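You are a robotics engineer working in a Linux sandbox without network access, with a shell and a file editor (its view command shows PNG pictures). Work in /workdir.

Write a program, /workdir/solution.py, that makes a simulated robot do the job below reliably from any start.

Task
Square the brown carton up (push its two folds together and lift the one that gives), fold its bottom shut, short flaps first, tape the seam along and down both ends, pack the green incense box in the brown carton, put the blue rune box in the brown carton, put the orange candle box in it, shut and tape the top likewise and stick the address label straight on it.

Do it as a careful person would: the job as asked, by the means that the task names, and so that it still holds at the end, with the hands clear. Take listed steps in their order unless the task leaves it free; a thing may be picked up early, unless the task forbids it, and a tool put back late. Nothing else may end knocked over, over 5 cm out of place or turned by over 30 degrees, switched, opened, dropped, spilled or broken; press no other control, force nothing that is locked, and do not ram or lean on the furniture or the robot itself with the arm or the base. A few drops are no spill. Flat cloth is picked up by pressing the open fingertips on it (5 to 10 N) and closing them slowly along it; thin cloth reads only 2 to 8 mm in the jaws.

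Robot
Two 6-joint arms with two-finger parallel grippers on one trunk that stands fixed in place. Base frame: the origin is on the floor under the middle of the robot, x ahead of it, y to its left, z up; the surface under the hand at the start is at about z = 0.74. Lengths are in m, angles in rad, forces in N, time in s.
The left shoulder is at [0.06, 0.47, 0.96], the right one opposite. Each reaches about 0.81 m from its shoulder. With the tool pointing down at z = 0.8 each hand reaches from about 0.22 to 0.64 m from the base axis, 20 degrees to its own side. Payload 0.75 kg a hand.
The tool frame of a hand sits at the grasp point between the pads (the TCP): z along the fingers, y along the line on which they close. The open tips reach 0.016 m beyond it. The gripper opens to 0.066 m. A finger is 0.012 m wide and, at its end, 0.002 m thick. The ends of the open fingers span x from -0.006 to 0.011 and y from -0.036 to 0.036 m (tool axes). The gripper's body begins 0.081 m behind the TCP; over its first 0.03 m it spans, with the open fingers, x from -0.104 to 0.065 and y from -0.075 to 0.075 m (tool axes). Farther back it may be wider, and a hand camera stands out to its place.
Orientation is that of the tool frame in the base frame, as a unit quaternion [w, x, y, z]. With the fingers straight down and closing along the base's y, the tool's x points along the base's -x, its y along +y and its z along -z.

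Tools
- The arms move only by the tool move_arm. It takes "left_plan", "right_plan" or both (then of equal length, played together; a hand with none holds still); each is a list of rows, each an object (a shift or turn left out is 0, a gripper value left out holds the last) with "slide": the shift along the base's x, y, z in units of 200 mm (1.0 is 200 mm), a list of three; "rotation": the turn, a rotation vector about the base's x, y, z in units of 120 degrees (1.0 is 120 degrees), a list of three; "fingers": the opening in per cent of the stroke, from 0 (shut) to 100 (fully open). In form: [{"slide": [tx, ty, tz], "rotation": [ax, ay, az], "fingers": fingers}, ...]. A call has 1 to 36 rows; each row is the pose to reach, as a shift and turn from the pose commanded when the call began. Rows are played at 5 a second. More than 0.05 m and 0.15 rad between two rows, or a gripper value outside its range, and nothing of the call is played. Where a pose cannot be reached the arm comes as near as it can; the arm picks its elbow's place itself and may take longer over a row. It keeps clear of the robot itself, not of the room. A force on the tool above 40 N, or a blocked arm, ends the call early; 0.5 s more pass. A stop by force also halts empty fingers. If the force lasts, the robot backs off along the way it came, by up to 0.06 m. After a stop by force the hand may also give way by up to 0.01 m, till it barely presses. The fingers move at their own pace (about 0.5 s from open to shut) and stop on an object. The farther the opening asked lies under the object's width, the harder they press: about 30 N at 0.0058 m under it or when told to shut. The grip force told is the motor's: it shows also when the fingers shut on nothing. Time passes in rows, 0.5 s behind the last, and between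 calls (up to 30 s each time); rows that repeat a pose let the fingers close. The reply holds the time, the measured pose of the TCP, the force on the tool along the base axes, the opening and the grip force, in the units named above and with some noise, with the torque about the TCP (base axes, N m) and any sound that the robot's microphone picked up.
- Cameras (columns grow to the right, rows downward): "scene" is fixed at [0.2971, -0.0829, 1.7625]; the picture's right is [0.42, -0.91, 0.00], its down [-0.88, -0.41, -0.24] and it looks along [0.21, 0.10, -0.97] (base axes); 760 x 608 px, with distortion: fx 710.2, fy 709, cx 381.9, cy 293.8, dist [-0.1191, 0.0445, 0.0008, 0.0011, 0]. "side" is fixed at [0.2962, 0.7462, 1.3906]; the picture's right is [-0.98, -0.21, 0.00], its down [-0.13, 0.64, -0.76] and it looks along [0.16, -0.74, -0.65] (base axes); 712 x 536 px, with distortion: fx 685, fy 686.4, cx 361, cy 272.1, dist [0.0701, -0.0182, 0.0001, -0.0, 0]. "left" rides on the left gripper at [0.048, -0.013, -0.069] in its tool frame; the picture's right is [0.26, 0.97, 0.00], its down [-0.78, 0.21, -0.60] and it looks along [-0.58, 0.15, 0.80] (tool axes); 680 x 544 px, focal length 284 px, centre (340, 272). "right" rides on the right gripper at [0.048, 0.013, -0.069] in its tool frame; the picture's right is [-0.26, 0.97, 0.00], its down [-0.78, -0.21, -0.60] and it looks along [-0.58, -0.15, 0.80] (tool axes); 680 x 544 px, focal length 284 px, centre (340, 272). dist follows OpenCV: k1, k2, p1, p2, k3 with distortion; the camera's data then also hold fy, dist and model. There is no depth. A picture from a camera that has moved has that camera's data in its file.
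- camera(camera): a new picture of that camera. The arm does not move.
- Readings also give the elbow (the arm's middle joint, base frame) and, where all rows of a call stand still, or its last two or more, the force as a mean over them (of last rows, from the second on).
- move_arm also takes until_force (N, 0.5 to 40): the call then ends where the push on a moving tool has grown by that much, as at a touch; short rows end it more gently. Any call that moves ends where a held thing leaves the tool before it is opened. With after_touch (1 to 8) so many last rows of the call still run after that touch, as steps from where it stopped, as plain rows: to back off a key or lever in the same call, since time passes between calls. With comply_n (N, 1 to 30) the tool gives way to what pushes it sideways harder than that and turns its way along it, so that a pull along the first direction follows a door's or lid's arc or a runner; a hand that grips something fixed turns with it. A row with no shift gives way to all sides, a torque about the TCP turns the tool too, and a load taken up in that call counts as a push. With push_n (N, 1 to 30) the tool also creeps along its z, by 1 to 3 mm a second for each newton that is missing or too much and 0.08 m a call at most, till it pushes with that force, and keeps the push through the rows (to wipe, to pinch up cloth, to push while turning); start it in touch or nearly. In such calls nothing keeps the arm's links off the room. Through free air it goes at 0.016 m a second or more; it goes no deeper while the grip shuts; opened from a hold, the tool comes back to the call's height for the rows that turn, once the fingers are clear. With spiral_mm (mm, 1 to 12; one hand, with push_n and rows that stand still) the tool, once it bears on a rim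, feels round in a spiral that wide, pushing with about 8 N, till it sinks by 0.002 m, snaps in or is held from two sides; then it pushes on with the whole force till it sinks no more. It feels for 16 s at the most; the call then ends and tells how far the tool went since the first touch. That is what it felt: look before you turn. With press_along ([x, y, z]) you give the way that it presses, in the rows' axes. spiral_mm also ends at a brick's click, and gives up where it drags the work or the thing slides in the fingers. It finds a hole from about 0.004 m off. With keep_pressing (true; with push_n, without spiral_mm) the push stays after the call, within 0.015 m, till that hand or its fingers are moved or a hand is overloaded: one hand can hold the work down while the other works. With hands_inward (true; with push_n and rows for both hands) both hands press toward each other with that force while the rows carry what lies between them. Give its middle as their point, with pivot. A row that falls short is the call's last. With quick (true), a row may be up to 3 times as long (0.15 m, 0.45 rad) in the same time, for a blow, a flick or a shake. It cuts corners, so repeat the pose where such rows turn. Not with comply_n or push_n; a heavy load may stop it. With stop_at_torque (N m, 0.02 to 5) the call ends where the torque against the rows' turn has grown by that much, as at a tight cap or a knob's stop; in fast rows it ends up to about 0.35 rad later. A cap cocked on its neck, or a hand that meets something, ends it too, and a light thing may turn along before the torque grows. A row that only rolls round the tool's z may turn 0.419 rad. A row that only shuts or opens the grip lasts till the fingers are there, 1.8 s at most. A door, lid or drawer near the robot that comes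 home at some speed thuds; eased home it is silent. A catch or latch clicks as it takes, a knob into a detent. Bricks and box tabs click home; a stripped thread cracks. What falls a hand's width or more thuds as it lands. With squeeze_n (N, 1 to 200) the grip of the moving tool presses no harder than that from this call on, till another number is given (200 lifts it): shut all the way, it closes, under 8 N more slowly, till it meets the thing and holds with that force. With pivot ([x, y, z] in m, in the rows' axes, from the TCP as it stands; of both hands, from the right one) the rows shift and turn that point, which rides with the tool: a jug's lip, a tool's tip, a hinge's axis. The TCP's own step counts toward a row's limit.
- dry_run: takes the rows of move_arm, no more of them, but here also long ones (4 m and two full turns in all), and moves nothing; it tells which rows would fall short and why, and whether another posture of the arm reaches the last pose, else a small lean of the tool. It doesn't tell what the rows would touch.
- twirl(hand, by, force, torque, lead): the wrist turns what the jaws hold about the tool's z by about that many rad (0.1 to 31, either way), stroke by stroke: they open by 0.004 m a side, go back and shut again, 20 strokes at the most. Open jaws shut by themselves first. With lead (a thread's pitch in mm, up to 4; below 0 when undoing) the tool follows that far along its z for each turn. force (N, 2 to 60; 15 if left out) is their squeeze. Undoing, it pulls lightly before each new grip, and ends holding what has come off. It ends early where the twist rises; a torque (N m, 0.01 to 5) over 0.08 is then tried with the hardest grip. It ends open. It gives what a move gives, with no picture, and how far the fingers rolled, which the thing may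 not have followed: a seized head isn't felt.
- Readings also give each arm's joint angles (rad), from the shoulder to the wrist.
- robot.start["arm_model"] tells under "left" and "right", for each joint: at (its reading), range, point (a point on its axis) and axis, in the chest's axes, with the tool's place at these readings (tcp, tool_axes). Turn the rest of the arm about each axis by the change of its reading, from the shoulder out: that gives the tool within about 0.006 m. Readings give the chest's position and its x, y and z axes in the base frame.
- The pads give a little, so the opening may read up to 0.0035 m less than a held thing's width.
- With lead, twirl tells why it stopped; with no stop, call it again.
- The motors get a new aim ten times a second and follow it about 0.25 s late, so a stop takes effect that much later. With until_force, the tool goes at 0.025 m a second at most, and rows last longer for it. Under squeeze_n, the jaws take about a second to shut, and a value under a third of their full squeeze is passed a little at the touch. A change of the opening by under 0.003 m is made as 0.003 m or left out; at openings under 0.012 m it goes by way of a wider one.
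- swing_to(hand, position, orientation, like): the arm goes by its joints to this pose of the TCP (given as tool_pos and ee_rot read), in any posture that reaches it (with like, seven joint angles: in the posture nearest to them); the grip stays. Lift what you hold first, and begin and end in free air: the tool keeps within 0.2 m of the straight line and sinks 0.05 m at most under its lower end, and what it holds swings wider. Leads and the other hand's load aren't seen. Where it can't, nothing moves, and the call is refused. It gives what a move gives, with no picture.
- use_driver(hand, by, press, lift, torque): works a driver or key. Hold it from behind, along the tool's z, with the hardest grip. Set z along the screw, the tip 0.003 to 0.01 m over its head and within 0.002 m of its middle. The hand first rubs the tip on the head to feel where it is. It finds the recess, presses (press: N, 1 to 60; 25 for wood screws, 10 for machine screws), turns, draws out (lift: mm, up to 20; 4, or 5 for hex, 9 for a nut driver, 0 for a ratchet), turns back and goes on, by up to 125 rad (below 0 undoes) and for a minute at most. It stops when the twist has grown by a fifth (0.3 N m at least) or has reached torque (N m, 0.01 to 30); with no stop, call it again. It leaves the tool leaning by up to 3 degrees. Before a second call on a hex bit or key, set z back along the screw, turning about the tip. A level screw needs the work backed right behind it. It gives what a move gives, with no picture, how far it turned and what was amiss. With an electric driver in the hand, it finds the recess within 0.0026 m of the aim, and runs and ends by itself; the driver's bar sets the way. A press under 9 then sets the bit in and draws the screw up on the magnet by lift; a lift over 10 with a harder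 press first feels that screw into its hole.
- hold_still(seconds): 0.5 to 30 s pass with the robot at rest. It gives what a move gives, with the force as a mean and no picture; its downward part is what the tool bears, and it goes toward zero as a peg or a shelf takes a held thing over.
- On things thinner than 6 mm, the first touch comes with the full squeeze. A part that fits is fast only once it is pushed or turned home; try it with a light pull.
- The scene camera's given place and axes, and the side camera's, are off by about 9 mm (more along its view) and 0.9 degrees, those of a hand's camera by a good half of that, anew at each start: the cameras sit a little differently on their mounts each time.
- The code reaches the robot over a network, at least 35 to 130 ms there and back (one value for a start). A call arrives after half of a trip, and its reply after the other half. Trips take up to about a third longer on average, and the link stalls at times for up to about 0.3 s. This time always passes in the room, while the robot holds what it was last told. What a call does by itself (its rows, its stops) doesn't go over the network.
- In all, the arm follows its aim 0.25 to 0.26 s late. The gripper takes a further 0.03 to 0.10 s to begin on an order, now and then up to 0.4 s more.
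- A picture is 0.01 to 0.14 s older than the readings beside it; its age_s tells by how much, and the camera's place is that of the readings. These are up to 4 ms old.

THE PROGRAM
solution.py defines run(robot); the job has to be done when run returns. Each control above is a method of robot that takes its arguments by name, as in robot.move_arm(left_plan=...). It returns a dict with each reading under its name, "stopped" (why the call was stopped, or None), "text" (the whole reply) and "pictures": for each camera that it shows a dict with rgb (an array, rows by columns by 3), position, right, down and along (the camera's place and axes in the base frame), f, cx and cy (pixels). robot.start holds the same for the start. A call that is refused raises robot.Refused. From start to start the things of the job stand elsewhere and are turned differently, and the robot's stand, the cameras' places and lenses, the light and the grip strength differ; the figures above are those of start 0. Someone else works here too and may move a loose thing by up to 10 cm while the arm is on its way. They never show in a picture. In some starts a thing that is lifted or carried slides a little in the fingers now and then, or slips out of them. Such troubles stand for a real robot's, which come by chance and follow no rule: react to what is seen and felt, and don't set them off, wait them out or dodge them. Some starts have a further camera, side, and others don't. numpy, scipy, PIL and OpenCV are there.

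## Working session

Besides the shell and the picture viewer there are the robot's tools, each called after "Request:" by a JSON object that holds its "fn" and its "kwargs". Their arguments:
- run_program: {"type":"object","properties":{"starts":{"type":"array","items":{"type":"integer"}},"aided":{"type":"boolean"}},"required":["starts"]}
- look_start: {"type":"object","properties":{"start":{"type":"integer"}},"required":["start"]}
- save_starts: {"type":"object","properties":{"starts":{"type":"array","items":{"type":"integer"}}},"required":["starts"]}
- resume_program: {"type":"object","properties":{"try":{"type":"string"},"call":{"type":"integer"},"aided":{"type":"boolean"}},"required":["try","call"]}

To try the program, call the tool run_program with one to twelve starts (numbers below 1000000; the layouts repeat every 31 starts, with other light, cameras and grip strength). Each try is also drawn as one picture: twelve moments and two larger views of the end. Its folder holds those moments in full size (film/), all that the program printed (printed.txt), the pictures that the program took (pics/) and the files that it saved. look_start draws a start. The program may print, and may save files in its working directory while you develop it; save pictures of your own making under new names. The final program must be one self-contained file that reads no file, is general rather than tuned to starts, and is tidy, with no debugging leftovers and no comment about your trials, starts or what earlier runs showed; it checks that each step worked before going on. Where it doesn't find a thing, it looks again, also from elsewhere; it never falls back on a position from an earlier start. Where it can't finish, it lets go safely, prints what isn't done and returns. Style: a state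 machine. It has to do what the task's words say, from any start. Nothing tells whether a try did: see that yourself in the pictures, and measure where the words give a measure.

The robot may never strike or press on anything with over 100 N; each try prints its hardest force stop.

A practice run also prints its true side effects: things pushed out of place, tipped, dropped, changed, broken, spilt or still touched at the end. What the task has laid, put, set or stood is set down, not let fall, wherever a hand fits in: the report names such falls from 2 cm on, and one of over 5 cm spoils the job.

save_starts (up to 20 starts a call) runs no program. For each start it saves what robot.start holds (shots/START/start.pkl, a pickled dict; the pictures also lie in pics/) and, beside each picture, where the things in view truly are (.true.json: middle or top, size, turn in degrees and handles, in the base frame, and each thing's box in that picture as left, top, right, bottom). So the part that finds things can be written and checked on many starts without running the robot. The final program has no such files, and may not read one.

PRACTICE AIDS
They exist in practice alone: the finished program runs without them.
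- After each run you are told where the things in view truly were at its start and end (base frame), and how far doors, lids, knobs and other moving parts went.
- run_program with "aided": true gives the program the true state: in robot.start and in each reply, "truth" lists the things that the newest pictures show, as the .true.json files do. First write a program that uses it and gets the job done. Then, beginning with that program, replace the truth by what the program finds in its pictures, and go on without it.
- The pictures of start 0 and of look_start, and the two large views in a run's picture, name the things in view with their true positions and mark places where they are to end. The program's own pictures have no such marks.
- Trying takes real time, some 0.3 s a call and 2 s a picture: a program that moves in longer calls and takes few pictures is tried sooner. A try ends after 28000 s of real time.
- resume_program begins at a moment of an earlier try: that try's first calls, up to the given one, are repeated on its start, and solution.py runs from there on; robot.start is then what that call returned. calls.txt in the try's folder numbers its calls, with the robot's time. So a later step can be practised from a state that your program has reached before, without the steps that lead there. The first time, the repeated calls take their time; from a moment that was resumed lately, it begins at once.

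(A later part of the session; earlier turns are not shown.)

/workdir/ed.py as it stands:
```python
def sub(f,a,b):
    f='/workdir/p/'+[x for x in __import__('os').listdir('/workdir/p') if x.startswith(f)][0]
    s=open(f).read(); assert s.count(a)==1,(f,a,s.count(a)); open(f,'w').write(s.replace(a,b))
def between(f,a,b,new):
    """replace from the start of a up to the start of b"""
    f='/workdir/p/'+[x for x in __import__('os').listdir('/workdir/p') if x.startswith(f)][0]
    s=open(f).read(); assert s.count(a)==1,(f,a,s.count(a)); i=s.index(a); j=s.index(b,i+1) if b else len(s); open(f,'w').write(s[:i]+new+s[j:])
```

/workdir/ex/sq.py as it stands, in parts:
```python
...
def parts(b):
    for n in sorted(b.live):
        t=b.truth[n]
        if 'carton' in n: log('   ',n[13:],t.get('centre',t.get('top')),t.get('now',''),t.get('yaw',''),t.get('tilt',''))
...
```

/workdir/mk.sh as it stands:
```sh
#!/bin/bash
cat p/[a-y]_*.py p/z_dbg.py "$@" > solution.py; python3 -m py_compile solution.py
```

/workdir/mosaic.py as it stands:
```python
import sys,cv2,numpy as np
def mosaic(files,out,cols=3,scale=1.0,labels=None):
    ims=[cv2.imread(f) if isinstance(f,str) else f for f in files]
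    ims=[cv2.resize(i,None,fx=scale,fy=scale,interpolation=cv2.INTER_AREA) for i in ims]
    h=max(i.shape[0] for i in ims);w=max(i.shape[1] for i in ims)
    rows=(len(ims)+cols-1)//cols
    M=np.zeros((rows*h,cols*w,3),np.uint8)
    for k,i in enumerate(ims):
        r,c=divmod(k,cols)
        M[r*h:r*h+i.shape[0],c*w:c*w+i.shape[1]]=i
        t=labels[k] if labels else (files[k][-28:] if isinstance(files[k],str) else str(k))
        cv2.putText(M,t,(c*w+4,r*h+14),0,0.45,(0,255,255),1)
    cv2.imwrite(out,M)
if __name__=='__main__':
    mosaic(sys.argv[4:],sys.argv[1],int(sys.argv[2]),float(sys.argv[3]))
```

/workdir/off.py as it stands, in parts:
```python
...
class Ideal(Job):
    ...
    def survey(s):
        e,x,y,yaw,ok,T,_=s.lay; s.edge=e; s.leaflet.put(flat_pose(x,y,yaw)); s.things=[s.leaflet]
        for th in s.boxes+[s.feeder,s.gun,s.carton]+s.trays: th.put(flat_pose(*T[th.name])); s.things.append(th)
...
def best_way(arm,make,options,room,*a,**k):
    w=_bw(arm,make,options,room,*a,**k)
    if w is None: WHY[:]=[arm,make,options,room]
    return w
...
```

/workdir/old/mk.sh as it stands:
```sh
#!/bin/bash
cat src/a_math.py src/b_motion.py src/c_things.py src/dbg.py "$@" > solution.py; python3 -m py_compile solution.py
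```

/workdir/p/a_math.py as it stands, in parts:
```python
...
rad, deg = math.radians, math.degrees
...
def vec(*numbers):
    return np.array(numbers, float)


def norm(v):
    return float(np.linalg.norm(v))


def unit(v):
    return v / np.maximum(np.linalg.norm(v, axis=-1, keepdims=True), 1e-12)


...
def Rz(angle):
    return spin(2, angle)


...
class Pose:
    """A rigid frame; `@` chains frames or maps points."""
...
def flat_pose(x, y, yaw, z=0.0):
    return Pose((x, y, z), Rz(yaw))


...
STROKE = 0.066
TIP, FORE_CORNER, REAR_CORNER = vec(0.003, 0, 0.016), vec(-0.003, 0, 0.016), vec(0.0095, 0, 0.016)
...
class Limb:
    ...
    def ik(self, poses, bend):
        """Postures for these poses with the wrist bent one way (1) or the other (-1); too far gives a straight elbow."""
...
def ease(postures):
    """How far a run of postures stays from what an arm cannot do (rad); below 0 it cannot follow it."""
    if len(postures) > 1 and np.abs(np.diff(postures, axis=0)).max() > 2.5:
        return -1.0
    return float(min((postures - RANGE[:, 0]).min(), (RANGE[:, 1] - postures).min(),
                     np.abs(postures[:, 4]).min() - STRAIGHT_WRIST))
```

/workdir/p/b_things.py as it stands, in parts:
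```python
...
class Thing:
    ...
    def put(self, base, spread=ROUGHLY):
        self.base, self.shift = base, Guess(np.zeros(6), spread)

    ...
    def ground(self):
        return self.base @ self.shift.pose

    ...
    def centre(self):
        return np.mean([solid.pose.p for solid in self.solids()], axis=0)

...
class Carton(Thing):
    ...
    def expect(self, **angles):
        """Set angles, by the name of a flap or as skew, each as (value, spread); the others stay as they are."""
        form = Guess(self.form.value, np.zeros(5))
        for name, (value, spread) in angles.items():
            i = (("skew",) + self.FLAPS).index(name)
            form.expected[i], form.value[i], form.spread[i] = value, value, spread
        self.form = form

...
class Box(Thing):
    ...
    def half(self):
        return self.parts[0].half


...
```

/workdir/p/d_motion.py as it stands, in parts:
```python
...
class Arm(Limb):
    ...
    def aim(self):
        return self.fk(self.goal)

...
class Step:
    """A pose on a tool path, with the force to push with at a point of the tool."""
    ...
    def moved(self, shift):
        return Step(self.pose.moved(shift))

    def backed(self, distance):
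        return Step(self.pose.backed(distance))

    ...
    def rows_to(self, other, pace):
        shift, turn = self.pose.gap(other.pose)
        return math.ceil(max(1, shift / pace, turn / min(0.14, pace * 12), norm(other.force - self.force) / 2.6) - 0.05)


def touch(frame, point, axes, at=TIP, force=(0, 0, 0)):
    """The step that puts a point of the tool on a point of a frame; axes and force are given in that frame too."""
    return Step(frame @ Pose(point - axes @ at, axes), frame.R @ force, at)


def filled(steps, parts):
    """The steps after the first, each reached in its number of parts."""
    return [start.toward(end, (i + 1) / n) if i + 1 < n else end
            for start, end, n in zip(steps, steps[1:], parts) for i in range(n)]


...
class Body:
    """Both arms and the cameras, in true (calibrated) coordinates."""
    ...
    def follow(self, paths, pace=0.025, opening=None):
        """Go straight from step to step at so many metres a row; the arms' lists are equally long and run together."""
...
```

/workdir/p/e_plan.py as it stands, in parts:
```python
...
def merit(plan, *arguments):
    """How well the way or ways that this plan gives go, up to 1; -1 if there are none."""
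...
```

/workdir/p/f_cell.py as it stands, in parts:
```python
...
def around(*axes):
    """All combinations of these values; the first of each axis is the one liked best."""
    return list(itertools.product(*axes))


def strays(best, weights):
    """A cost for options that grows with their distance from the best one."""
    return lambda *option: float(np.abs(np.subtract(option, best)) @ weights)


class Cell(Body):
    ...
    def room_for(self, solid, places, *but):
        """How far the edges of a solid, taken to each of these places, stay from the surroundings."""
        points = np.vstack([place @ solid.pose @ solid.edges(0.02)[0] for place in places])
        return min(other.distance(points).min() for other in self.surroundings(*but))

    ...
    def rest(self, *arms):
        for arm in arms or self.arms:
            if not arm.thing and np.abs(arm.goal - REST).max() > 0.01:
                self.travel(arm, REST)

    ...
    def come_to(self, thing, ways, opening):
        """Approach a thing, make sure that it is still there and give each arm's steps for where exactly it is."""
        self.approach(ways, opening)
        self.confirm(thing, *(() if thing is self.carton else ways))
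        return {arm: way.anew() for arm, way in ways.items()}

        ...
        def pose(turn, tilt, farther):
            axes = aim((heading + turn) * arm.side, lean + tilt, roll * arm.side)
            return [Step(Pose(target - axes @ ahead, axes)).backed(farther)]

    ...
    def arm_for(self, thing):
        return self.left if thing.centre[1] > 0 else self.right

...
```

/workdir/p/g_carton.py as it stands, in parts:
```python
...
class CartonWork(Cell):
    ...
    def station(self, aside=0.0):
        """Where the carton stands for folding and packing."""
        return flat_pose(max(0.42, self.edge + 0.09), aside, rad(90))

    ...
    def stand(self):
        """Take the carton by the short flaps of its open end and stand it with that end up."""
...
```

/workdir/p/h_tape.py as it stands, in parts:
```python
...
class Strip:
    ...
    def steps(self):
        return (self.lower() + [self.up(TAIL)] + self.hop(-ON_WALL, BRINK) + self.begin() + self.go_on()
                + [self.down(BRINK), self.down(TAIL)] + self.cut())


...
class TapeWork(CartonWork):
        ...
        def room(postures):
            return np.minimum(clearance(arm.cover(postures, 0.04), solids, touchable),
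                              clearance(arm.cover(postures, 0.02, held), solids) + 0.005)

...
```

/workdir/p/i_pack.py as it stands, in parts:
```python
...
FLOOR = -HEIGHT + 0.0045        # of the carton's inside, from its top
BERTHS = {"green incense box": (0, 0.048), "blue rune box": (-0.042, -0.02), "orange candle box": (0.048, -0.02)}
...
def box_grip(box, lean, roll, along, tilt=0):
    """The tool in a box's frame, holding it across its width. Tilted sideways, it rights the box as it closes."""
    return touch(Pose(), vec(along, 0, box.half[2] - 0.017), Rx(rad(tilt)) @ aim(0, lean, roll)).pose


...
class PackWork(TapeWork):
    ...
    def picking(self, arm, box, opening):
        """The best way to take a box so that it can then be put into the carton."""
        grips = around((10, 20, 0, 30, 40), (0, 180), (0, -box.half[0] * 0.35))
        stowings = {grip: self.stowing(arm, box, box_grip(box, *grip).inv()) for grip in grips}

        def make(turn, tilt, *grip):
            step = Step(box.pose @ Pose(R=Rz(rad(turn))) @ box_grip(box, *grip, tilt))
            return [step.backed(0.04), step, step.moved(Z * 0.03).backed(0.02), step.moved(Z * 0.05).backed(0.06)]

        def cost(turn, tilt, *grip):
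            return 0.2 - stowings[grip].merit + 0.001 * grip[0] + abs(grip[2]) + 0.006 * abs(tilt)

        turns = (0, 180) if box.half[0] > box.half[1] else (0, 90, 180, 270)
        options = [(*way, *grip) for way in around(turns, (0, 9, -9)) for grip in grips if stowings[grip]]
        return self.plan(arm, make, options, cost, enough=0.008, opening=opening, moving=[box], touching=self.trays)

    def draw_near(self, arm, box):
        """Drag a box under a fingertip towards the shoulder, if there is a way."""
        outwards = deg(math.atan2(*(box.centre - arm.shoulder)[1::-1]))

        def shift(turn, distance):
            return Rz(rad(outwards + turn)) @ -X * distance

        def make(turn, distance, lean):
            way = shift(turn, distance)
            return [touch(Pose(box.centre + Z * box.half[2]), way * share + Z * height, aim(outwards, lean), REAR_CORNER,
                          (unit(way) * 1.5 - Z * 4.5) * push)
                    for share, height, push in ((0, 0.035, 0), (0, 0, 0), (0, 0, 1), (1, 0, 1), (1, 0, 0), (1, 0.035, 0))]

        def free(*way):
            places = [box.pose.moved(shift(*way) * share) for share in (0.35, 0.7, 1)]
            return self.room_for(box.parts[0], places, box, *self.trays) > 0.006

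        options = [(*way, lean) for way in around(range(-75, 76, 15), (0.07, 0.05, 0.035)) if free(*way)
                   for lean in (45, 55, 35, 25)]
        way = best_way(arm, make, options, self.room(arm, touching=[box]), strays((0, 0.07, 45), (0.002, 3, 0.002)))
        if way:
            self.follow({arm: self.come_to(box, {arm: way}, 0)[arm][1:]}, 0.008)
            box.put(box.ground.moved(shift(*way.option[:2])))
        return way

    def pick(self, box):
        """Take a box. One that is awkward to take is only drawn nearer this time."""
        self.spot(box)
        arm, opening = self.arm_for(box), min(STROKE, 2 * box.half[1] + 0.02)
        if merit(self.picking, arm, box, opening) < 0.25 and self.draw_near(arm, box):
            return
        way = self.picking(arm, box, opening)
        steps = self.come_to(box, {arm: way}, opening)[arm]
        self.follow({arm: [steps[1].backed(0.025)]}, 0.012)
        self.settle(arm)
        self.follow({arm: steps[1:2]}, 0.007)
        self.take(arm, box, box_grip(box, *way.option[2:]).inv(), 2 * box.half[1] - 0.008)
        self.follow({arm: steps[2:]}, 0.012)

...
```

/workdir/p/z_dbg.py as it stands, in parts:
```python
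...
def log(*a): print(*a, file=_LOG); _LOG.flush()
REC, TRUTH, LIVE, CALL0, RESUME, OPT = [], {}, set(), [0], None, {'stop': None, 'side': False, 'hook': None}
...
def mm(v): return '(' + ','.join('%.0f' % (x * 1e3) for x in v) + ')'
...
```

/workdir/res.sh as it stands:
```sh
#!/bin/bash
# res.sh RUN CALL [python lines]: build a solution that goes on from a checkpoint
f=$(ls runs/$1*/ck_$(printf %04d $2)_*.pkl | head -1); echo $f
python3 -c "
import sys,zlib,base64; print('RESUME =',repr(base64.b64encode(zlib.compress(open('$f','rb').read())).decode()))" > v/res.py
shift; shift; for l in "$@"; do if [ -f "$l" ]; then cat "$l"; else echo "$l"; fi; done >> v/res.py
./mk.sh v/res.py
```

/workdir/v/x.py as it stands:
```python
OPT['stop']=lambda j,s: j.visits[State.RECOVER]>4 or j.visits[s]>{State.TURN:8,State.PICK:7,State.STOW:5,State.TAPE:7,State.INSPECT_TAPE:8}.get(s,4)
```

View /workdir/runs/091_start98/pics/577_scene.png

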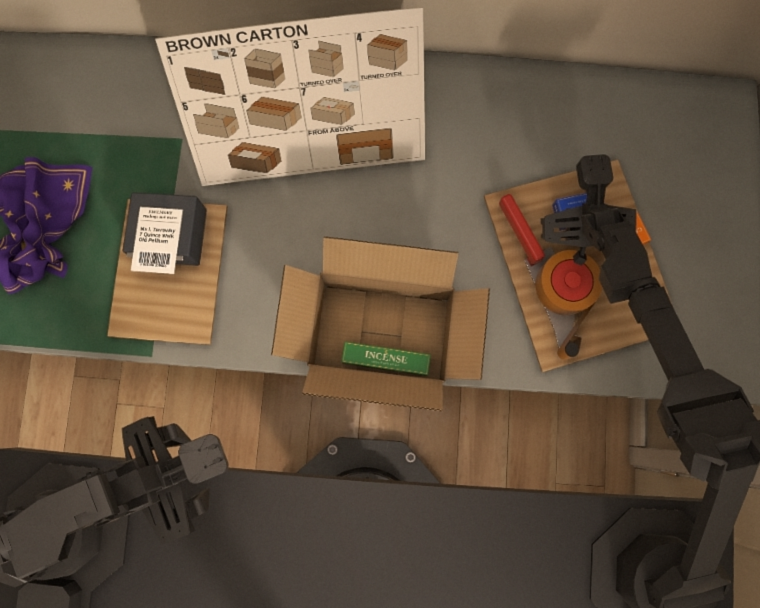

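```bash
cd /workdir && sed -n 1,314p p/f_cell.py
```

```text
# ------------------------------------------------------------------ the workplace

REST = vec(1.1, -0.45, 2.2, 0, 1.1, 0)
STUDIES = ((-10, 30, 0), (-20, 0, 0), (-50, 0, 0), (-50, 10, 90), (-50, 30, 0), (-50, 10, -90), (-80, 35, 0), (-90, 0, 0))
SURE = 0.6              # from this agreement on a thing counts as seen


def around(*axes):
    """All combinations of these values; the first of each axis is the one liked best."""
    return list(itertools.product(*axes))


def strays(best, weights):
    """A cost for options that grows with their distance from the best one."""
    return lambda *option: float(np.abs(np.subtract(option, best)) @ weights)


class Cell(Body):
    """The robot among its things: it finds them, keeps track of them and moves between them."""

    def __init__(self, robot):
        super().__init__(robot)
        self.carton, self.gun, self.feeder, self.leaflet = Carton(), make_gun(), make_feeder(), make_leaflet()
        self.boxes, self.label = [Box(name) for name in BOXES], make_label()
        self.trays = [make_tray("order board", 0.19, 0.26), make_tray("tape gun board", 0.27, 0.34)]
        self.things = []                # those that stand at a known place
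        self.edge = 0.2                 # of the table, towards the robot

    # -------------------------------------------------------------- getting about

    @property
    def table(self):
        return Solid((self.edge + 0.5, 0, TABLE - 0.05), (1, 3, 0.1))

    def surroundings(self, *but):
        """What must not be touched, but for the table."""
        room = [Solid((-0.12, 0, 0.73), (0.6, 1.6, 0.2)), Solid((self.edge + 0.7, 0, 1.2), (0.2, 3, 1)),
                Solid((0.5, -0.86, 1.2), (2, 0.2, 1))]
        return room + solids_of([thing for thing in self.things if thing not in but])

    def obstacles(self, *but):
        return [self.table] + self.surroundings(*but)

    def room_for(self, solid, places, *but):
        """How far the edges of a solid, taken to each of these places, stay from the surroundings."""
        points = np.vstack([place @ solid.pose @ solid.edges(0.02)[0] for place in places])
        return min(other.distance(points).min() for other in self.surroundings(*but))

    def travel(self, arm, posture, opening=None, detours=([],)):
        postures = route(arm, posture, self.obstacles(), self.other(arm).balls(), opening, detours)
        self.pass_through(arm, postures, opening)

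    def rest(self, *arms):
        for arm in arms or self.arms:
            if not arm.thing and np.abs(arm.goal - REST).max() > 0.01:
                self.travel(arm, REST)

    def room(self, arm, opening=0.0, touching=(), moving=(), other=None):
        """The clearance of postures, where fingertips may meet the table and some things, and others move along."""
        solids, touchable = self.surroundings(*touching, *moving), [self.table] + solids_of(touching)
        return lambda postures: clearance(arm.balls(postures, opening), solids, touchable, other)

    def plan(self, arm, make, options, cost=None, least=0.002, enough=0.015, bends=(1, -1), **around_it):
        way = best_way(arm, make, options, self.room(arm, **around_it), cost, least, enough, bends)
        if way is None:
            raise NoWay(f"the {arm.hand} arm has no way to do this")
        return way

    def plan_both(self, make, options, cost=None, **around_it):
        """Ways for the two arms that run together; make takes the arm first."""
        found, other = {}, None
        for arm in self.arms:
            found[arm] = self.plan(arm, partial(make, arm), options, cost, other=other, **around_it)
            other = arm.balls(found[arm].postures, around_it.get("opening", 0.0))
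        return found

    def approach(self, ways, opening):
        """Take arms to the starts of their ways."""
        for arm, way in ways.items():
            self.travel(arm, way.postures[0], opening)
        self.settle(*ways)

    def come_to(self, thing, ways, opening):
        """Approach a thing, make sure that it is still there and give each arm's steps for where exactly it is."""
        self.approach(ways, opening)
        self.confirm(thing, *(() if thing is self.carton else ways))
        return {arm: way.anew() for arm, way in ways.items()}

    def withdraw(self, arm):
        """Draw the fingers back from whatever they are at, as far as the arm can follow."""
        here, solids = Step(arm.aim), self.obstacles()
        for back, up in ((0.05, 0.04), (0.06, 0), (0.03, 0.02), (0, 0.05)):
            end = here.backed(back).moved(Z * up)
            postures = arm.ik([step.pose for step in filled([here, end], [6])], np.sign(arm.goal[4]))
            room = clearance(arm.balls(postures), solids, (), self.other(arm).balls())
            if ease(np.vstack([arm.goal, postures])) > -0.1 and room[-1] >= min(room[0], 0.01):
                return self.follow({arm: [end]}, 0.01)

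    # -------------------------------------------------------------- looking

    def glance(self, arm, target, distance, heading, lean, roll=0):
        """A picture from a hand's camera with the target just over the fingers, taken from about these angles."""
        ahead = arm.camera.mount @ (Rx(rad(20)) @ Z * distance)

        def pose(turn, tilt, farther):
            axes = aim((heading + turn) * arm.side, lean + tilt, roll * arm.side)
            return [Step(Pose(target - axes @ ahead, axes)).backed(farther)]

        solids, other = self.obstacles(), self.other(arm).balls()
        way = best_way(arm, pose, around((0, -15, 15, -30, 30), (0, 10, -10, 20, 35), (0, 0.05)),
                       lambda postures: clearance(arm.balls(postures, STROKE), solids, (), other),
                       strays((0, 0, 0), (0.004, 0.006, 2)), least=0.02, enough=0.03)
        if way is None or arm.thing:
            return []
        self.travel(arm, way.postures[0], STROKE)
        return [self.picture(arm.camera)]

    def visit(self, arm, point, distance=0.26):
        """A picture of a place from the side of the arm's shoulder."""
        towards = point - arm.shoulder
        return self.glance(arm, point, distance, deg(math.atan2(towards[1], towards[0])) * arm.side, 10)

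    def arm_for(self, thing):
        return self.left if thing.centre[1] > 0 else self.right

    def track(self, thing, views, spread=ROUGHLY, reaches=(12, 6, 3, 2)):
        """Correct a thing's pose from where it is thought to be; tells how well the pictures then agree."""
        thing.put(thing.ground, spread)
        fit([thing], views, self.things, reaches)
        return agreement(thing, views, self.things)

    def search(self, thing, views, near, reach, yaws=None, refine=None):
        """Look for a thing by its colours within reach of a point; tells how well the best find agrees."""
        yaws = ramp(0, thing.symmetry, rad(8)) if yaws is None else yaws
        finds = []
        beneath = [] if thing is self.carton else self.trays + [self.carton] * (thing in self.boxes)
        others = [other for other in self.things if other not in beneath]
        for score, ground in candidates(thing, views[0], near, reach, yaws, solids_of(others, thing), self.edge):
            thing.put(ground)
            share = (refine or self.track)(thing, views)
            finds.append((share + score, share * (score > 0.1), thing.ground, [g.value.copy() for g in thing.guesses()[1:]]))
        _, share, ground, values = max(finds, key=lambda find: find[0])
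        thing.put(ground)
        for guess, value in zip(thing.guesses()[1:], values):
            guess.value = value
        return share

    def find(self, thing, view, near=(0.5, 0), reach=0.7, yaws=None):
        """Find a thing in the scene camera's view, else from the hands, and count it among the known ones."""
        found = self.search(thing, [view], near, reach, yaws) > SURE
        for x, y in around((0.5, 0.35, 0.65), (0.4, -0.45, 0.05, -0.65)):
            if not found and max(abs(x - near[0]), abs(y - near[1])) < reach + 0.2:
                views = self.visit(self.left if y > 0 else self.right, vec(x, y, TABLE), 0.36)
                found = bool(views) and self.search(thing, views, (x, y), 0.2, yaws) > SURE
        if not found:
            raise Trouble(f"the {thing.name} is not to be seen")
        if thing not in self.things:
            self.things.append(thing)

    def seat(self, thing):
        """Let a thing that has got to a new place rest on the table, unless a board may be under it."""
        foot = vec(*thing.centre[:2], TABLE)
        if thing is not self.feeder and all(tray in self.things and tray.solids()[0].distance(foot) > 0.001
                                            for tray in self.trays):
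            thing.put(flat_pose(*thing.ground.p[:2], thing.ground.yaw, TABLE - TRAY))

    def spot(self, thing):
        """Make sure where a thing is, from the scene camera and from a hand; gives the views."""
        def is_there(view):
            return thing in self.things and agreement(thing, [view], self.things, reach=5) > SURE

        view = self.picture(self.scene)
        if not is_there(view):
            self.rest()
            view = self.picture(self.scene)
        if not is_there(view):
            self.find(thing, view)
            self.seat(thing)
        views = self.visit(self.arm_for(thing), thing.centre) or [view]
        if self.track(thing, views, CLOSELY, (8, 4, 2)) < SURE:
            raise Trouble(f"the {thing.name} is not where it was")
        return views

    def confirm(self, thing, *arms):
        """A last look before touching a thing: follow it by millimetres, but give up if it has been moved.

        It is taken from these arms' hands, else from the scene camera and both hands.
        """
        before, cameras = thing.ground, [arm.camera for arm in arms or self.arms] + ([] if arms else [self.scene])
        share = self.track(thing, [self.picture(camera) for camera in cameras], CLOSELY, (8, 4, 2))
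        if share < SURE * 0.7 or norm(thing.centre - before @ thing.ground.inv() @ thing.centre) > 0.012:
            thing.put(before)
            raise Trouble(f"the {thing.name} is not where it was")

    def orient_flat_carton(self, view):
        """Lying flat it has the same outline either way round; the slots between its flaps tell which it is."""
        carton, depths = self.carton, []
        grounds = [carton.ground, carton.ground @ flat_pose(-WIDTH, 0, math.pi)]
        across = np.array([[(LENGTH / 2 - WIDTH + x, y, TABLE + 0.011) for y in np.r_[-0.115:-0.06:8j, 0.06:0.115:8j]]
                           for x in np.r_[-0.012:0.012:25j]])
        for ground in grounds:
            light = View.sample(view.light, view.project(ground @ across)).mean(1)
            depths.append(light.min() / np.median(light))
        carton.put(grounds[int(np.argmin(depths))])

    def survey(self):
        """Find everything, and learn from many views of it how the arms and cameras are off."""
        self.things = []
        view = self.picture(self.scene)
        self.edge = table_edge(view)
        if self.search(self.leaflet, [view], (self.edge + 0.47, 0), 0.15, np.radians(np.r_[-36:37:6])) > SURE / 2:
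            self.things.append(self.leaflet)
        for thing in self.boxes + [self.feeder, self.gun]:
            self.find(thing, view)
        for tray, thing in zip(self.trays, (self.feeder, self.gun)):
            if self.search(tray, [view], thing.centre, 0.13) > SURE / 2:
                self.things.append(tray)
        self.find(self.carton, view, (0.45, 0), 0.25)
        self.orient_flat_carton(view)

        marks, tours = [self.carton, self.feeder] + self.boxes, []
        for arm in self.arms:
            tour = [v for angles in STUDIES for v in self.glance(arm, self.carton.centre + Y * arm.side * 0.05, 0.29, *angles)]
            tour += [v for thing in marks[1:] + [self.gun] if self.arm_for(thing) is arm for v in self.visit(arm, thing.centre)]
            tours.append(tour)
            self.rest(arm)
        later = self.picture(self.scene)
        for thing in marks + [self.gun]:
            if agreement(thing, [later], self.things) < agreement(thing, [view], self.things) - 0.25:
                raise Trouble(f"the {thing.name} has been moved")
        self.calibrate([view], tours, marks)

    def calibrate(self, views, tours, marks):
        for tour in tours:
            for count, reaches in ((1, (45, 30, 18, 10, 6)), (2, (15, 8)), (4, (15, 8, 5)), (len(tour), (12, 6))):
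                fit(marks, views + tour[:count], self.things, reaches, calibrate=True)
            views = views + tour
        fit([thing for thing in self.things if thing not in marks], views, self.things, (30, 15, 6))
        fit(self.things, views, self.things, (8, 4, 2.5, 2), calibrate=True)
        self.edge = table_edge(views[0])
        if min(np.median([agreement(self.carton, [view], self.things) for view in tour]) for tour in tours) < SURE:
            for guess in {guess for view in views for guess in view.guesses()}:
                guess.value[:] = 0
            raise Trouble("the hands' pictures do not fit together")

    # -------------------------------------------------------------- the carton

    def scan(self, views, index, values, parts):
        """Set one of the carton's angles to the value at which the edges of these parts show best."""
        form = self.carton.form

        def score(value):
            form.value[index] = value
            return showing(self.carton, views, self.things, parts) - 4 * abs(value - form.expected[index]) / form.spread[index]

        form.value[index] = max(values, key=score)

    def read_carton(self, carton, views):
        """Fit the carton's pose and those of its angles that are in doubt."""
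        form = carton.form
        form.value = form.expected.copy()
        self.track(carton, views, ROUGHLY, (24, 14, 8))
        for index in np.flatnonzero(form.spread > 5):
            values = np.arange(-96, 131, 4.0) if index else np.arange(2, 111, 4.0)
            values = values[np.abs(values - form.expected[index]) <= 3 * form.spread[index]]
            self.scan(views, index, values, [3 + index] if index else None)
        return self.track(carton, views, ROUGHLY, (8, 5, 3, 2))

    def look_round(self):
        """Pictures of the carton from above and from both sides."""
        views = [view for arm in self.arms for view in self.glance(arm, self.carton.middle.p + Z * 0.03, 0.38, -75, 38)]
        return [self.picture(self.scene)] + views

    def locate(self, views, **angles):
        """Find the carton in pictures, of its angles these being in doubt; tells how well the pictures then agree."""
        carton = self.carton
        carton.expect(**angles)
        expected, ground = carton.guise, carton.ground
        share = self.read_carton(carton, views)
        if share < 0.72:
            kept = carton.ground, carton.form.value.copy()
            carton.form.value = carton.form.expected.copy()
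            carton.put(ground)
            yaws = ground.yaw + np.radians(np.r_[-80:81:8])
            found = self.search(carton, views, carton.centre, 0.16, yaws, self.read_carton)
            if found < share:
                carton.put(kept[0])
                carton.form.value = kept[1]
            share = max(share, found)
        if share < SURE:
            carton.guise, carton.form.value = expected, carton.form.expected.copy()
        carton.expect()
        return share

    def watch(self, **angles):
        """Look at the carton after working on it."""
        views = self.look_round()
        if self.locate(views, **angles) < SURE:
            raise Trouble("the carton is not as expected")
        return views

    def reread(self, guises):
        """Look at the carton when it may be in any of these guises, or near to one."""
        carton, views, finds = self.carton, self.look_round(), []
        for guise in guises:
            carton.guise = guise
            finds.append((self.locate(views, **carton.doubts()), carton.guise))
        share, carton.guise = max(finds, key=lambda find: find[0])
        if share < SURE:
            raise Trouble("the carton is not to be made out")
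        if carton.skew < 10:
            self.orient_flat_carton(views[0])
```

```bash
cd /workdir && cat > v/dr.py <<'EOF'
import sys as _sys
_fo = Body.follow
def _dfo(j, paths, pace=0.025, *a, **k):
    f = _sys._getframe(1)
    if f.f_code.co_name != 'draw_near': return _fo(j, paths, pace, *a, **k)
    (arm, steps), = paths.items(); steps = [Step(arm.aim, arm.force)] + steps; b = f.f_locals['box']; log(f.f_locals['way'].option, mm(b.centre), b.half)
    for s in filled(steps, [p.rows_to(q, 0.012) for p, q in zip(steps, steps[1:])]):
        _fo(j, {arm: [s]}, 0.05); t = TRUTH[b.name]; log('  ', mm(arm.pose @ REAR_CORNER), mm(arm.aim @ REAR_CORNER), REC[-1][2][arm.hand + '_wrist_force'], t['centre'], t['yaw'], b.name in LIVE)
    raise Halt
Body.follow = _dfo
EOF
./res.sh 091_start98 495 v/dr.py
```

```text
runs/091_start98/ck_0495_PICK.pkl
```

Request:
{"fn": "resume_program", "kwargs": {"try": "091_start98", "call": 495, "aided": true}}

```text
start 98: the program ran to its end; ended at 906 s after 23 calls; force stops 0; side effects: none; picture: runs/094_start98/film.png
truly, at the start (base frame, m): brown carton middle [0.481, 0.077, 0.742], turned -90.0 degrees; green incense box middle [0.415, 0.385, 0.762], turned -87.0 degrees; brown carton inside top [0.437, 0.077, 0.818], turned -90.0 degrees; blue rune box middle [0.721, -0.392, 0.765], turned 105.0 degrees; orange candle box middle [0.633, -0.441, 0.774], turned 116.0 degrees; address label middle [0.55, 0.385, 0.824], turned -90.0 degrees; brown carton left bottom flap middle [0.396, 0.113, 0.748], turned to 0.0 degrees (shut 90.0, open 0.0); brown carton front bottom flap middle [0.392, 0.077, 0.742], turned to 0.0 degrees (shut 90.0, open 0.0); brown carton left wall middle [0.481, 0.112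, 0.748], turned to 2.0 degrees (shut 90.0, open 0.0); brown carton left top flap middle [0.566, 0.112, 0.748], turned to 0.0 degrees (shut 90.0, open 0.0); order board middle [0.515, 0.385, 0.744], turned -90.0 degrees; label feeder middle [0.576, 0.385, 0.786], turned -90.0 degrees; brown carton front top flap middle [0.57, 0.077, 0.742], turned to 0.0 degrees (shut 90.0, open 0.0); brown carton back bottom flap middle [0.392, -0.072, 0.751], turned to 0.0 degrees (shut 90.0, open 0.0); brown carton back wall middle [0.481, -0.073, 0.751], turned to 178.0 degrees (shut 90.0, open 0.0); brown carton back top flap middle [0.57, -0.073, 0.751], turned to 0.0 degrees (shut 90.0, open 0.0)
truly, at the end (base frame, m): brown carton middle [0.503, -0.015, 0.792], turned -93.0 degrees; green incense box middle [0.381, -0.023, 0.76], turned -94.0 degrees; brown carton inside top [0.426, -0.012, 0.748], turned -93.0 degrees; blue rune box middle [0.71, -0.384, 0.765], turned 105.0 degrees; orange candle box middle [0.633, -0.441, 0.774], turned 116.0 degrees; address label middle [0.55, 0.385, 0.824], turned -90.0 degrees; tape gun board middle [0.585, -0.368, 0.744], turned 110.0 degrees; red tape gun middle [0.562, -0.308, 0.778], turned -150.0 degrees; brown carton left top flap middle [0.432, 0.125, 0.868], turned to -42.0 degrees (shut 90.0, open 0.0); brown carton back top flap middle [0.325, -0.007, 0.873], turned to -39.4 degrees (shut 90.0, open 0.0); brown carton left wall middle [0.431, 0.1, 0.792], turned to 89.8 degrees (shut 90.0, open 0.0); brown carton back wall middle [0.349, -0.008, 0.792], turned to 90.2 degrees (shut 90.0, open 0.0); brown carton front top flap middle [0.525, -0.016, 0.874], turned to -36.3 degrees (shut 90.0, open 0.0); brown carton left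 bottom flap middle [0.429, 0.062, 0.745], turned to 89.7 degrees (shut 90.0, open 0.0); brown carton right top flap middle [0.42, -0.149, 0.868], turned to -40.9 degrees (shut 90.0, open 0.0); brown carton right wall middle [0.421, -0.124, 0.792], turned to 89.8 degrees (shut 90.0, open 0.0)
truly, parts that move: brown carton left bottom flap turns from 90 (shut) to 0 (open) degrees: 0 at the start, -21.7 to 90.6 on the way, 89.7 at the end; brown carton front bottom flap turns from 90 (shut) to 0 (open) degrees: 0 at the start, -1.5 to 90.3 on the way, 90 at the end; brown carton left wall turns from 90 (shut) to 0 (open) degrees: 2 at the start, 2 to 109.5 on the way, 89.8 at the end; brown carton left top flap turns from 90 (shut) to 0 (open) degrees: 0 at the start, -42 to 0.1 on the way, -42 at the end; brown carton front top flap turns from 90 (shut) to 0 (open) degrees: 0 at the start, -36.4 to 3.6 on the way, -36.3 at the end; brown carton back bottom flap turns from 90 (shut) to 0 (open) degrees: 0 at the start, -1.4 to 90.3 on the way, 90 at the end; brown carton back wall turns from 90 (shut) to 0 (open) degrees: 178 at the start, 70.5 to 178 on the way, 90.2 at the end; brown carton back top flap turns from 90 (shut) to 0 (open) degrees: 0 at the start, -39.4 to 2.6 on the way, -39.4 at the end
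```

```bash
cd /workdir && cat runs/094*/log.txt
```

```text
(-45, 0.07, 35) (724,-388,765) [0.0425 0.026  0.016 ]
   (722,-390,802) (723,-388,804) [-3.1, -0.1, 1.9] [0.721, -0.392, 0.765] 105.0 True
   (723,-389,793) (723,-388,793) [1.1, -1.0, 2.2] [0.721, -0.392, 0.765] 105.0 True
   (724,-390,782) (724,-388,781) [-0.1, -0.9, 3.8] [0.721, -0.392, 0.765] 105.0 True
   (724,-390,781) (724,-388,781) [-2.7, -1.1, 4.7] [0.721, -0.392, 0.765] 105.0 True
   (724,-390,781) (724,-388,781) [7.0, -0.7, 8.6] [0.721, -0.392, 0.765] 105.0 True
   (714,-386,781) (714,-381,781) [13.6, 0.8, -1.5] [0.719, -0.391, 0.765] 105.0 True
   (706,-381,781) (705,-374,781) [13.5, 0.4, -0.6] [0.716, -0.389, 0.765] 105.0 True
   (697,-373,781) (696,-367,781) [13.6, -0.3, -1.1] [0.714, -0.388, 0.765] 105.0 True
   (689,-365,781) (687,-360,781) [12.1, 0.2, -1.3] [0.712, -0.386, 0.765] 105.0 True
   (680,-359,781) (678,-352,781) [12.5, 0.2, 0.0] [0.71, -0.385, 0.765] 105.0 True
   (668,-349,777) (668,-345,781) [11.5, 0.5, -1.9] [0.71, -0.384, 0.765] 105.0 True
   (667,-347,776) (668,-345,781) [8.4, 1.5, -5.7] [0.71, -0.384, 0.765] 105.0 True
   (667,-346,779) (668,-345,781) [5.4, 1.4, -5.9] [0.71, -0.384, 0.765] 105.0 True
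   (668,-346,793) (668,-345,793) [7.5, 1.9, -3.9] [0.71, -0.384, 0.765] 105.0 True
   (667,-345,805) (668,-345,804) [-0.3, 0.7, -5.2] [0.71, -0.384, 0.765] 105.0 True
   (667,-345,816) (668,-345,816) [-1.7, 0.7, -5.7] [0.71, -0.384, 0.765] 105.0 True
calls 518 cpu 5
```

```bash
cd /workdir && cat t45.py par.sh; sed -n 1,60p core.py | cut -c1-220
```

```text
__name__='x'; exec(open('/workdir/off.py').read())
def mm(v): return '(' + ','.join('%.0f' % (x * 1e3) for x in v) + ')'
for n in map(int,sys.argv[1:]):
    j=Ideal(n); j.ws=[]; j.survey(); j.rest(); c=j.carton; c.bottom_shut=True; c.stand(); c.put(j.station()); c.expect(skew=(90,0),**{f:(-40,0) for f in c.FLAPS}); out=[]
    for b in j.boxes:
        a=j.arm_for(b); m=merit(j.picking,a,b,min(STROKE,2*b.half[1]+0.02)); out.append(f'{m:.2f}')
        if m<0.25: w=j.draw_near(a,b); out.append(str(w and w.option)+'%.2f'%merit(j.picking,a,b,min(STROKE,2*b.half[1]+0.02)))
        j.things.remove(b); c.contents[b]=flat_pose(*BERTHS[b.name],0,FLOOR+b.half[2])
    for r in (46,):
        for shut in (False,True):
            c.bottom_shut=shut; c.stand(); c.put(j.station()); c.expect(left=(62,0),right=(r,0),near=(-40*shut,0),far=(-40*shut,0)); j.ws=[]
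            try: j.fold_long_flaps(); out.append(str(j.ws[0][2:]))
            except Trouble as e: out.append(str(e))
    print(n,' '.join(out),flush=True)
#!/bin/bash
# par.sh script [layouts]: two processes
export OMP_NUM_THREADS=1 OPENBLAS_NUM_THREADS=1; s=$1; shift; a=(${@:-$(seq 0 30)}); e=(); o=()
for i in "${!a[@]}"; do (( i % 2 )) && o+=(${a[i]}) || e+=(${a[i]}); done
python3 $s ${e[@]} > v/o1.txt 2>&1 & python3 $s ${o[@]} > v/o2.txt 2>&1; wait; cat v/o1.txt v/o2.txt | cut -c1-${W:-230}
"""offline loader of the program's parts"""
import glob,json,pickle,sys,os,time
for _f in sorted(glob.glob('/workdir/p/[a-y]_*.py')): exec(compile(open(_f).read(),_f,'exec'))
from mosaic import mosaic
np.set_printoptions(precision=4, suppress=True, linewidth=170)
class Still:
    class Refused(Exception): pass
    def __init__(s,start): s.start=start
def shot(n): return pickle.load(open(f'/workdir/shots/{n}/start.pkl','rb'))
def truth(s):
    th={}
    for f in glob.glob(f'/workdir/shots/{s}/pics/*.true.json'):
        for t in json.load(open(f))['things']: th[t['name']]=t
    return th
def draw(view,things,scale=1,reach=2,others=None):
    im=np.clip(view.rgb[...,::-1],0,255); im=(255*(im/255.)**0.8).astype('u1').copy()
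    im=cv2.resize(im,None,fx=scale,fy=scale,interpolation=cv2.INTER_CUBIC)
    for t in things:
        o=Outline(view,t,solids_of(others or things,t)).match(reach)
        for p,c,r in zip(o.pixels,o.clarity,o.rim):
            cv2.circle(im,tuple(np.int32((p+0.5)*scale*8-4)),8,((0,255,0) if r else (255,255,0)) if c>0.5 else (0,0,255),-1,shift=3)
    return im
def pic(f):
    d=json.load(open(f[:-4]+'.json')); d['rgb']=cv2.imread(f)[...,::-1].copy()
    for k in('position','right','down','along','dist'):
        if k in d: d[k]=np.array(d[k],float)
    return d
def replay(d,cls=None,upto=10**9):
    start,rec=pickle.load(open(d+'/rec.pkl','rb'))[:2]; start=dict(start,pictures={c:pic(f'{d}/pics/000_{c}.png') for c in('left','right','scene')})
    b=(cls or Cell)(Still(start)); views=[]; files=[f for f in sorted(glob.glob(d+'/pics/*.png'),key=lambda f:int(f.split('/')[-1].split('_')[0])) if '/000_' not in f]; T={t['name']:t for t in start.get('truth',[])}
    for i,(name,cam,r) in enumerate(rec[:upto]):
        if 'left_tool_pos' in r:
            for a in b.arms: a.take(r)
        if name=='camera':
            views.append(View({'scene':b.scene,'left':b.left.camera,'right':b.right.camera}[cam],pic(files[len(views)]),b.arms)); views[-1].call=i+1; views[-1].truth={t['name']:t for t in r.get('truth',[])}
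        for t in r.get('truth',[]): T.setdefault(t['name'],t)
    return b,views,T
def tground(t,turn=0): return flat_pose(t['centre'][0],t['centre'][1],rad(t['yaw']+turn))
DATA=['runs/063_start6']+sorted(glob.glob('runs/064_*'))
def log(*a): pass
def mm(v): return '(' + ','.join('%.0f' % (x * 1e3) for x in v) + ')'
def st(a): return ''
```

```bash
cd /workdir && cat > e1.py <<'EOF'
from ed import *
between('i','    def draw_near(self, arm, box):','    def pick(self, box):','''    def draw_near(self, arm, box):
        """Hook two fingers over a box's far edge and draw it towards the shoulder, if there is a way."""
        outwards = deg(math.atan2(*(box.centre - arm.shoulder)[1::-1]))

        def make(turn, distance, lean):
            frame = flat_pose(*box.centre[:2], rad(outwards + turn), box.centre[2] + box.half[2])
            far, end = np.abs(frame.R[:, 0] @ box.pose.R) @ box.half + 0.012, box.half[1] - distance
            return [touch(frame, vec(x, 0, z), aim(0, lean), REAR_CORNER - Z * 0.016)
                    for x, z in ((far, 0.04), (far, 0), (end, 0), (end + 0.008, 0.04))]

        def shift(turn, distance):
            return Rz(rad(outwards + turn)) @ -X * distance

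        def free(*way):
            places = [box.pose.moved(shift(*way) * share) for share in (0.35, 0.7, 1)]
            return self.room_for(box.parts[0], places, box, *self.trays) > 0.004

        options = [(*way, lean) for way in around(range(-60, 61, 10), (0.07, 0.05, 0.03)) if free(*way)
                   for lean in (35, 25, 45, 55)]
        way = best_way(arm, make, options, self.room(arm, 0.03, moving=[box]), strays((0, 0.07, 35), (0.002, 3, 0.003)))
        if way:
            self.follow({arm: self.come_to(box, {arm: way}, 0.03)[arm][1:]}, 0.008)
            box.put(box.ground.moved(shift(*way.option[:2])))
        return way

''')
EOF
python3 e1.py; cat > t45.py <<'EOF'
__name__='x'; exec(open('/workdir/off.py').read())
for n in map(int,sys.argv[1:]):
    j=Ideal(n); j.ws=[]; j.survey(); j.rest(); c=j.carton; c.bottom_shut=True; c.stand(); c.put(j.station()); c.expect(skew=(90,0),**{f:(-40,0) for f in c.FLAPS}); out=[]
    for b in j.boxes:
        a=j.arm_for(b); m=merit(j.picking,a,b,min(STROKE,2*b.half[1]+0.02)); out.append(f'{m:.2f}')
        if m<0.25: w=j.draw_near(a,b); out.append(str(w and w.option)+'%.2f'%merit(j.picking,a,b,min(STROKE,2*b.half[1]+0.02)))
        j.things.remove(b); c.contents[b]=flat_pose(*BERTHS[b.name],0,FLOOR+b.half[2])
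    print(n,' '.join(out),flush=True)
EOF
time timeout 560 ./par.sh t45.py | sort -n
```

```text
0 0.74 0.96 0.94
1 0.76 0.91 0.94
2 0.82 0.96 0.94
3 0.77 0.93 0.91
4 0.82 0.96 0.94
5 0.82 -1.00 (-20, 0.03, 55)-1.00 0.93
6 0.82 0.96 0.94
7 0.82 0.91 0.94
8 0.82 0.96 0.94
9 0.70 0.96 0.94
10 0.82 0.96 0.94
11 0.81 0.96 0.93
12 0.74 0.96 0.94
13 0.70 0.91 0.94
14 0.82 0.96 0.94
15 0.76 0.96 0.94
16 0.82 0.96 0.94
17 0.82 0.96 0.94
18 0.82 0.96 0.94
19 0.07 None0.07 0.96 0.93
20 0.82 0.96 0.94
21 0.82 0.96 0.94
22 0.82 0.96 0.94
23 0.82 0.96 0.94
24 0.82 0.96 0.94
25 0.82 0.96 0.94
26 0.82 0.91 0.94
27 0.74 0.96 0.94
28 0.82 0.96 0.94
29 0.82 0.96 0.94
30 0.74 0.48 0.94
real	2m35.069s
user	5m5.275s
sys	0m0.782s
```

```bash
cd /workdir && export OMP_NUM_THREADS=1 OPENBLAS_NUM_THREADS=1 && cat > t47.py <<'EOF'
__name__='x'; exec(open('/workdir/off.py').read())
for n,k in ((5,1),(19,0)):
    j=Ideal(n); j.ws=[]; j.survey(); j.rest(); c=j.carton; c.bottom_shut=True; c.stand(); c.put(j.station()); c.expect(skew=(90,0),**{f:(-40,0) for f in c.FLAPS})
    box=j.boxes[k]; arm=j.arm_for(box); print(n,box.centre,deg(box.pose.yaw),box.half, [ (t.name,t.centre.round(3),round(deg(t.pose.yaw))) for t in j.things if norm(t.centre-box.centre)<0.25])
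    outwards = deg(math.atan2(*(box.centre - arm.shoulder)[1::-1]))
    for turn in range(-70,71,10):
        print(turn,[round(1e3*j.room_for(box.parts[0],[box.pose.moved(Rz(rad(outwards + turn)) @ -X * d*s) for s in (.35,.7,1)],box,*j.trays)) for d in (0.03,0.05,0.07)],end=' ')
        frame = flat_pose(*box.centre[:2], rad(outwards + turn), box.centre[2] + box.half[2]); far=np.abs(frame.R[:, 0] @ box.pose.R) @ box.half + 0.012
        print([round(max(ease(arm.ik([touch(frame, vec(far, 0, z), aim(0, lean), REAR_CORNER - Z * 0.016).pose for z in (0.04,0)],b)) for b in (1,-1)),2) for lean in (25,35,45,55,65)])
    try: w=j.picking(arm,box,min(STROKE,2*box.half[1]+0.02)); print(w.option,w.ease,w.room,w.price)
    except Trouble as e: print(e)
    for tilt in (9,15,20,25):
        print(tilt, max((max(ease(arm.ik([s.pose for s in (lambda step:[step.backed(0.04), step, step.moved(Z * 0.03).backed(0.02)])(Step(box.pose @ Pose(R=Rz(rad(turn))) @ box_grip(box, lean, roll, al, sg*tilt)))],b)) for b in (1,-1)),turn,lean,roll,al,sg) for turn in (0,180) for lean in (0,10,20,30,40) for roll in (0,180) for al in (0,-0.015) for sg in (1,-1)))
EOF
python3 t47.py
```

```text
5 [ 0.721 -0.392  0.765] 105.00000000000001 [0.0425 0.026  0.016 ] [('blue rune box', array([ 0.721, -0.392,  0.765]), 105), ('orange candle box', array([ 0.633, -0.441,  0.774]), 116), ('tape gun', array([ 0.507, -0.284,  0.773]), -151), ('tape gun board', array([ 0.563, -0.341,  0.744]), 110)]
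-70 [39, 39, 39] [-0.66, -0.58, -0.53, -0.51, -0.51]
-60 [34, 30, 28] [-0.65, -0.54, -0.45, -0.4, -0.38]
-50 [29, 22, 16] [-0.63, -0.49, -0.38, -0.3, -0.24]
-40 [24, 14, 4] [-0.62, -0.45, -0.31, -0.1, -0.08]
-30 [20, 7, -6] [-0.59, -0.4, -0.11, -0.01, 0.0]
-20 [16, 1, -14] [-0.56, -0.35, -0.02, 0.06, 0.06]
-10 [13, -4, -22] [-0.52, -0.3, 0.04, 0.02, 0.02]
0 [11, -8, -19] [-0.47, -0.09, 0.09, -0.11, -0.05]
10 [10, -8, -18] [-0.44, -0.04, 0.1, -0.01, 0.04]
20 [10, -6, -18] [-0.5, -0.3, 0.04, 0.09, 0.09]
30 [12, -4, -18] [-0.55, -0.36, -0.05, 0.03, 0.03]
40 [14, -1, -16] [-0.59, -0.43, -0.29, -0.07, -0.06]
50 [18, 3, -11] [-0.62, -0.48, -0.37, -0.3, -0.22]
60 [23, 9, -3] [-0.65, -0.54, -0.46, -0.4, -0.38]
70 [27, 18, 8] [-0.66, -0.59, -0.54, -0.51, -0.51]
the right arm has no way to do this
9 (-0.41333159192420865, 180, 20, 0, -0.015, 1)
15 (-0.17562878685070243, 180, 10, 180, -0.015, 1)
20 (0.07732195434359324, 180, 10, 0, -0.015, 1)
25 (0.16127941158560577, 180, 10, 0, -0.015, 1)
19 [0.657 0.283 0.762] 75.0 [0.075 0.018 0.013] [('green incense box', array([0.657, 0.283, 0.762]), 75), ('label feeder', array([0.515, 0.331, 0.805]), 162), ('order board', array([0.565, 0.337, 0.744]), 72)]
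-70 [69, 65, 61] [-0.44, -0.37, -0.32, -0.29, -0.33]
-60 [66, 60, 55] [-0.45, -0.34, -0.16, -0.1, -0.12]
-50 [63, 56, 47] [-0.44, -0.3, -0.04, -0.01, -0.03]
-40 [61, 52, 38] [-0.41, -0.09, 0.04, 0.07, 0.05]
-30 [59, 48, 30] [-0.36, 0.01, 0.11, 0.13, 0.12]
-20 [57, 43, 25] [-0.3, 0.09, 0.17, 0.14, 0.17]
-10 [57, 41, 21] [0.01, 0.16, 0.09, -0.03, 0.13]
0 [56, 39, 19] [0.1, 0.22, -0.01, -0.16, 0.12]
10 [56, 40, 20] [0.05, 0.19, 0.07, -0.02, 0.15]
20 [57, 42, 23] [-0.13, 0.12, 0.19, 0.14, 0.19]
30 [58, 46, 28] [-0.34, 0.04, 0.12, 0.15, 0.13]
40 [60, 51, 35] [-0.39, -0.06, 0.05, 0.08, 0.06]
50 [62, 55, 44] [-0.43, -0.29, -0.03, 0.0, -0.02]
60 [64, 58, 54] [-0.44, -0.34, -0.15, -0.1, -0.12]
70 [67, 63, 59] [-0.44, -0.37, -0.32, -0.29, -0.33]
(180, 9, 20, 0, 0) 0.014728643144733322 0.9068005719451367 0.2968356738220701
9 (0.06206477824359702, 180, 0, 180, -0.015, 1)
15 (0.18362838866594333, 180, 0, 180, -0.015, 1)
20 (0.25117015809974386, 180, 0, 180, -0.015, 1)
25 (0.301426102463626, 180, 0, 180, -0.015, 1)
```

```bash
cd /workdir && cp old/p_091/i_pack.py p/i_pack.py && cat > e1.py <<'EOF'
from ed import *
sub('i','around(turns, (0, 9, -9))','around(turns, (0, 9, -9, 15, -15, 21, -21))')
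sub('i','''        if merit(self.picking, arm, box, opening) < 0.25 and self.draw_near(arm, box):''','''        if merit(self.picking, arm, box, opening) < 0.1 and self.draw_near(arm, box):''')
sub('i','''"""Drag a box under a fingertip towards the shoulder, if there is a way."""''','''"""Stroke a box towards the shoulder with a fingertip, if there is a way. It follows by a part of the stroke."""''')
sub('i','''            box.put(box.ground.moved(shift(*way.option[:2])))''','''            box.put(box.ground.moved(shift(*way.option[:2]) * 0.3))''')
sub('i','(unit(way) * 1.5 - Z * 4.5) * push)','(unit(way) * 2 - Z * 6) * push)')
EOF
python3 e1.py; ./par.sh t45.py 5 19 30 9 | sort -n; ./res.sh 091_start98 495 v/tt.py v/x.py
```

```text
5 0.82 0.24 (-45, 0.07, 35)0.75 0.94
9 0.70 0.96 0.94
19 0.07 (60, 0.07, 25)0.49 0.96 0.93
30 0.74 0.86 0.94
runs/091_start98/ck_0495_PICK.pkl
```

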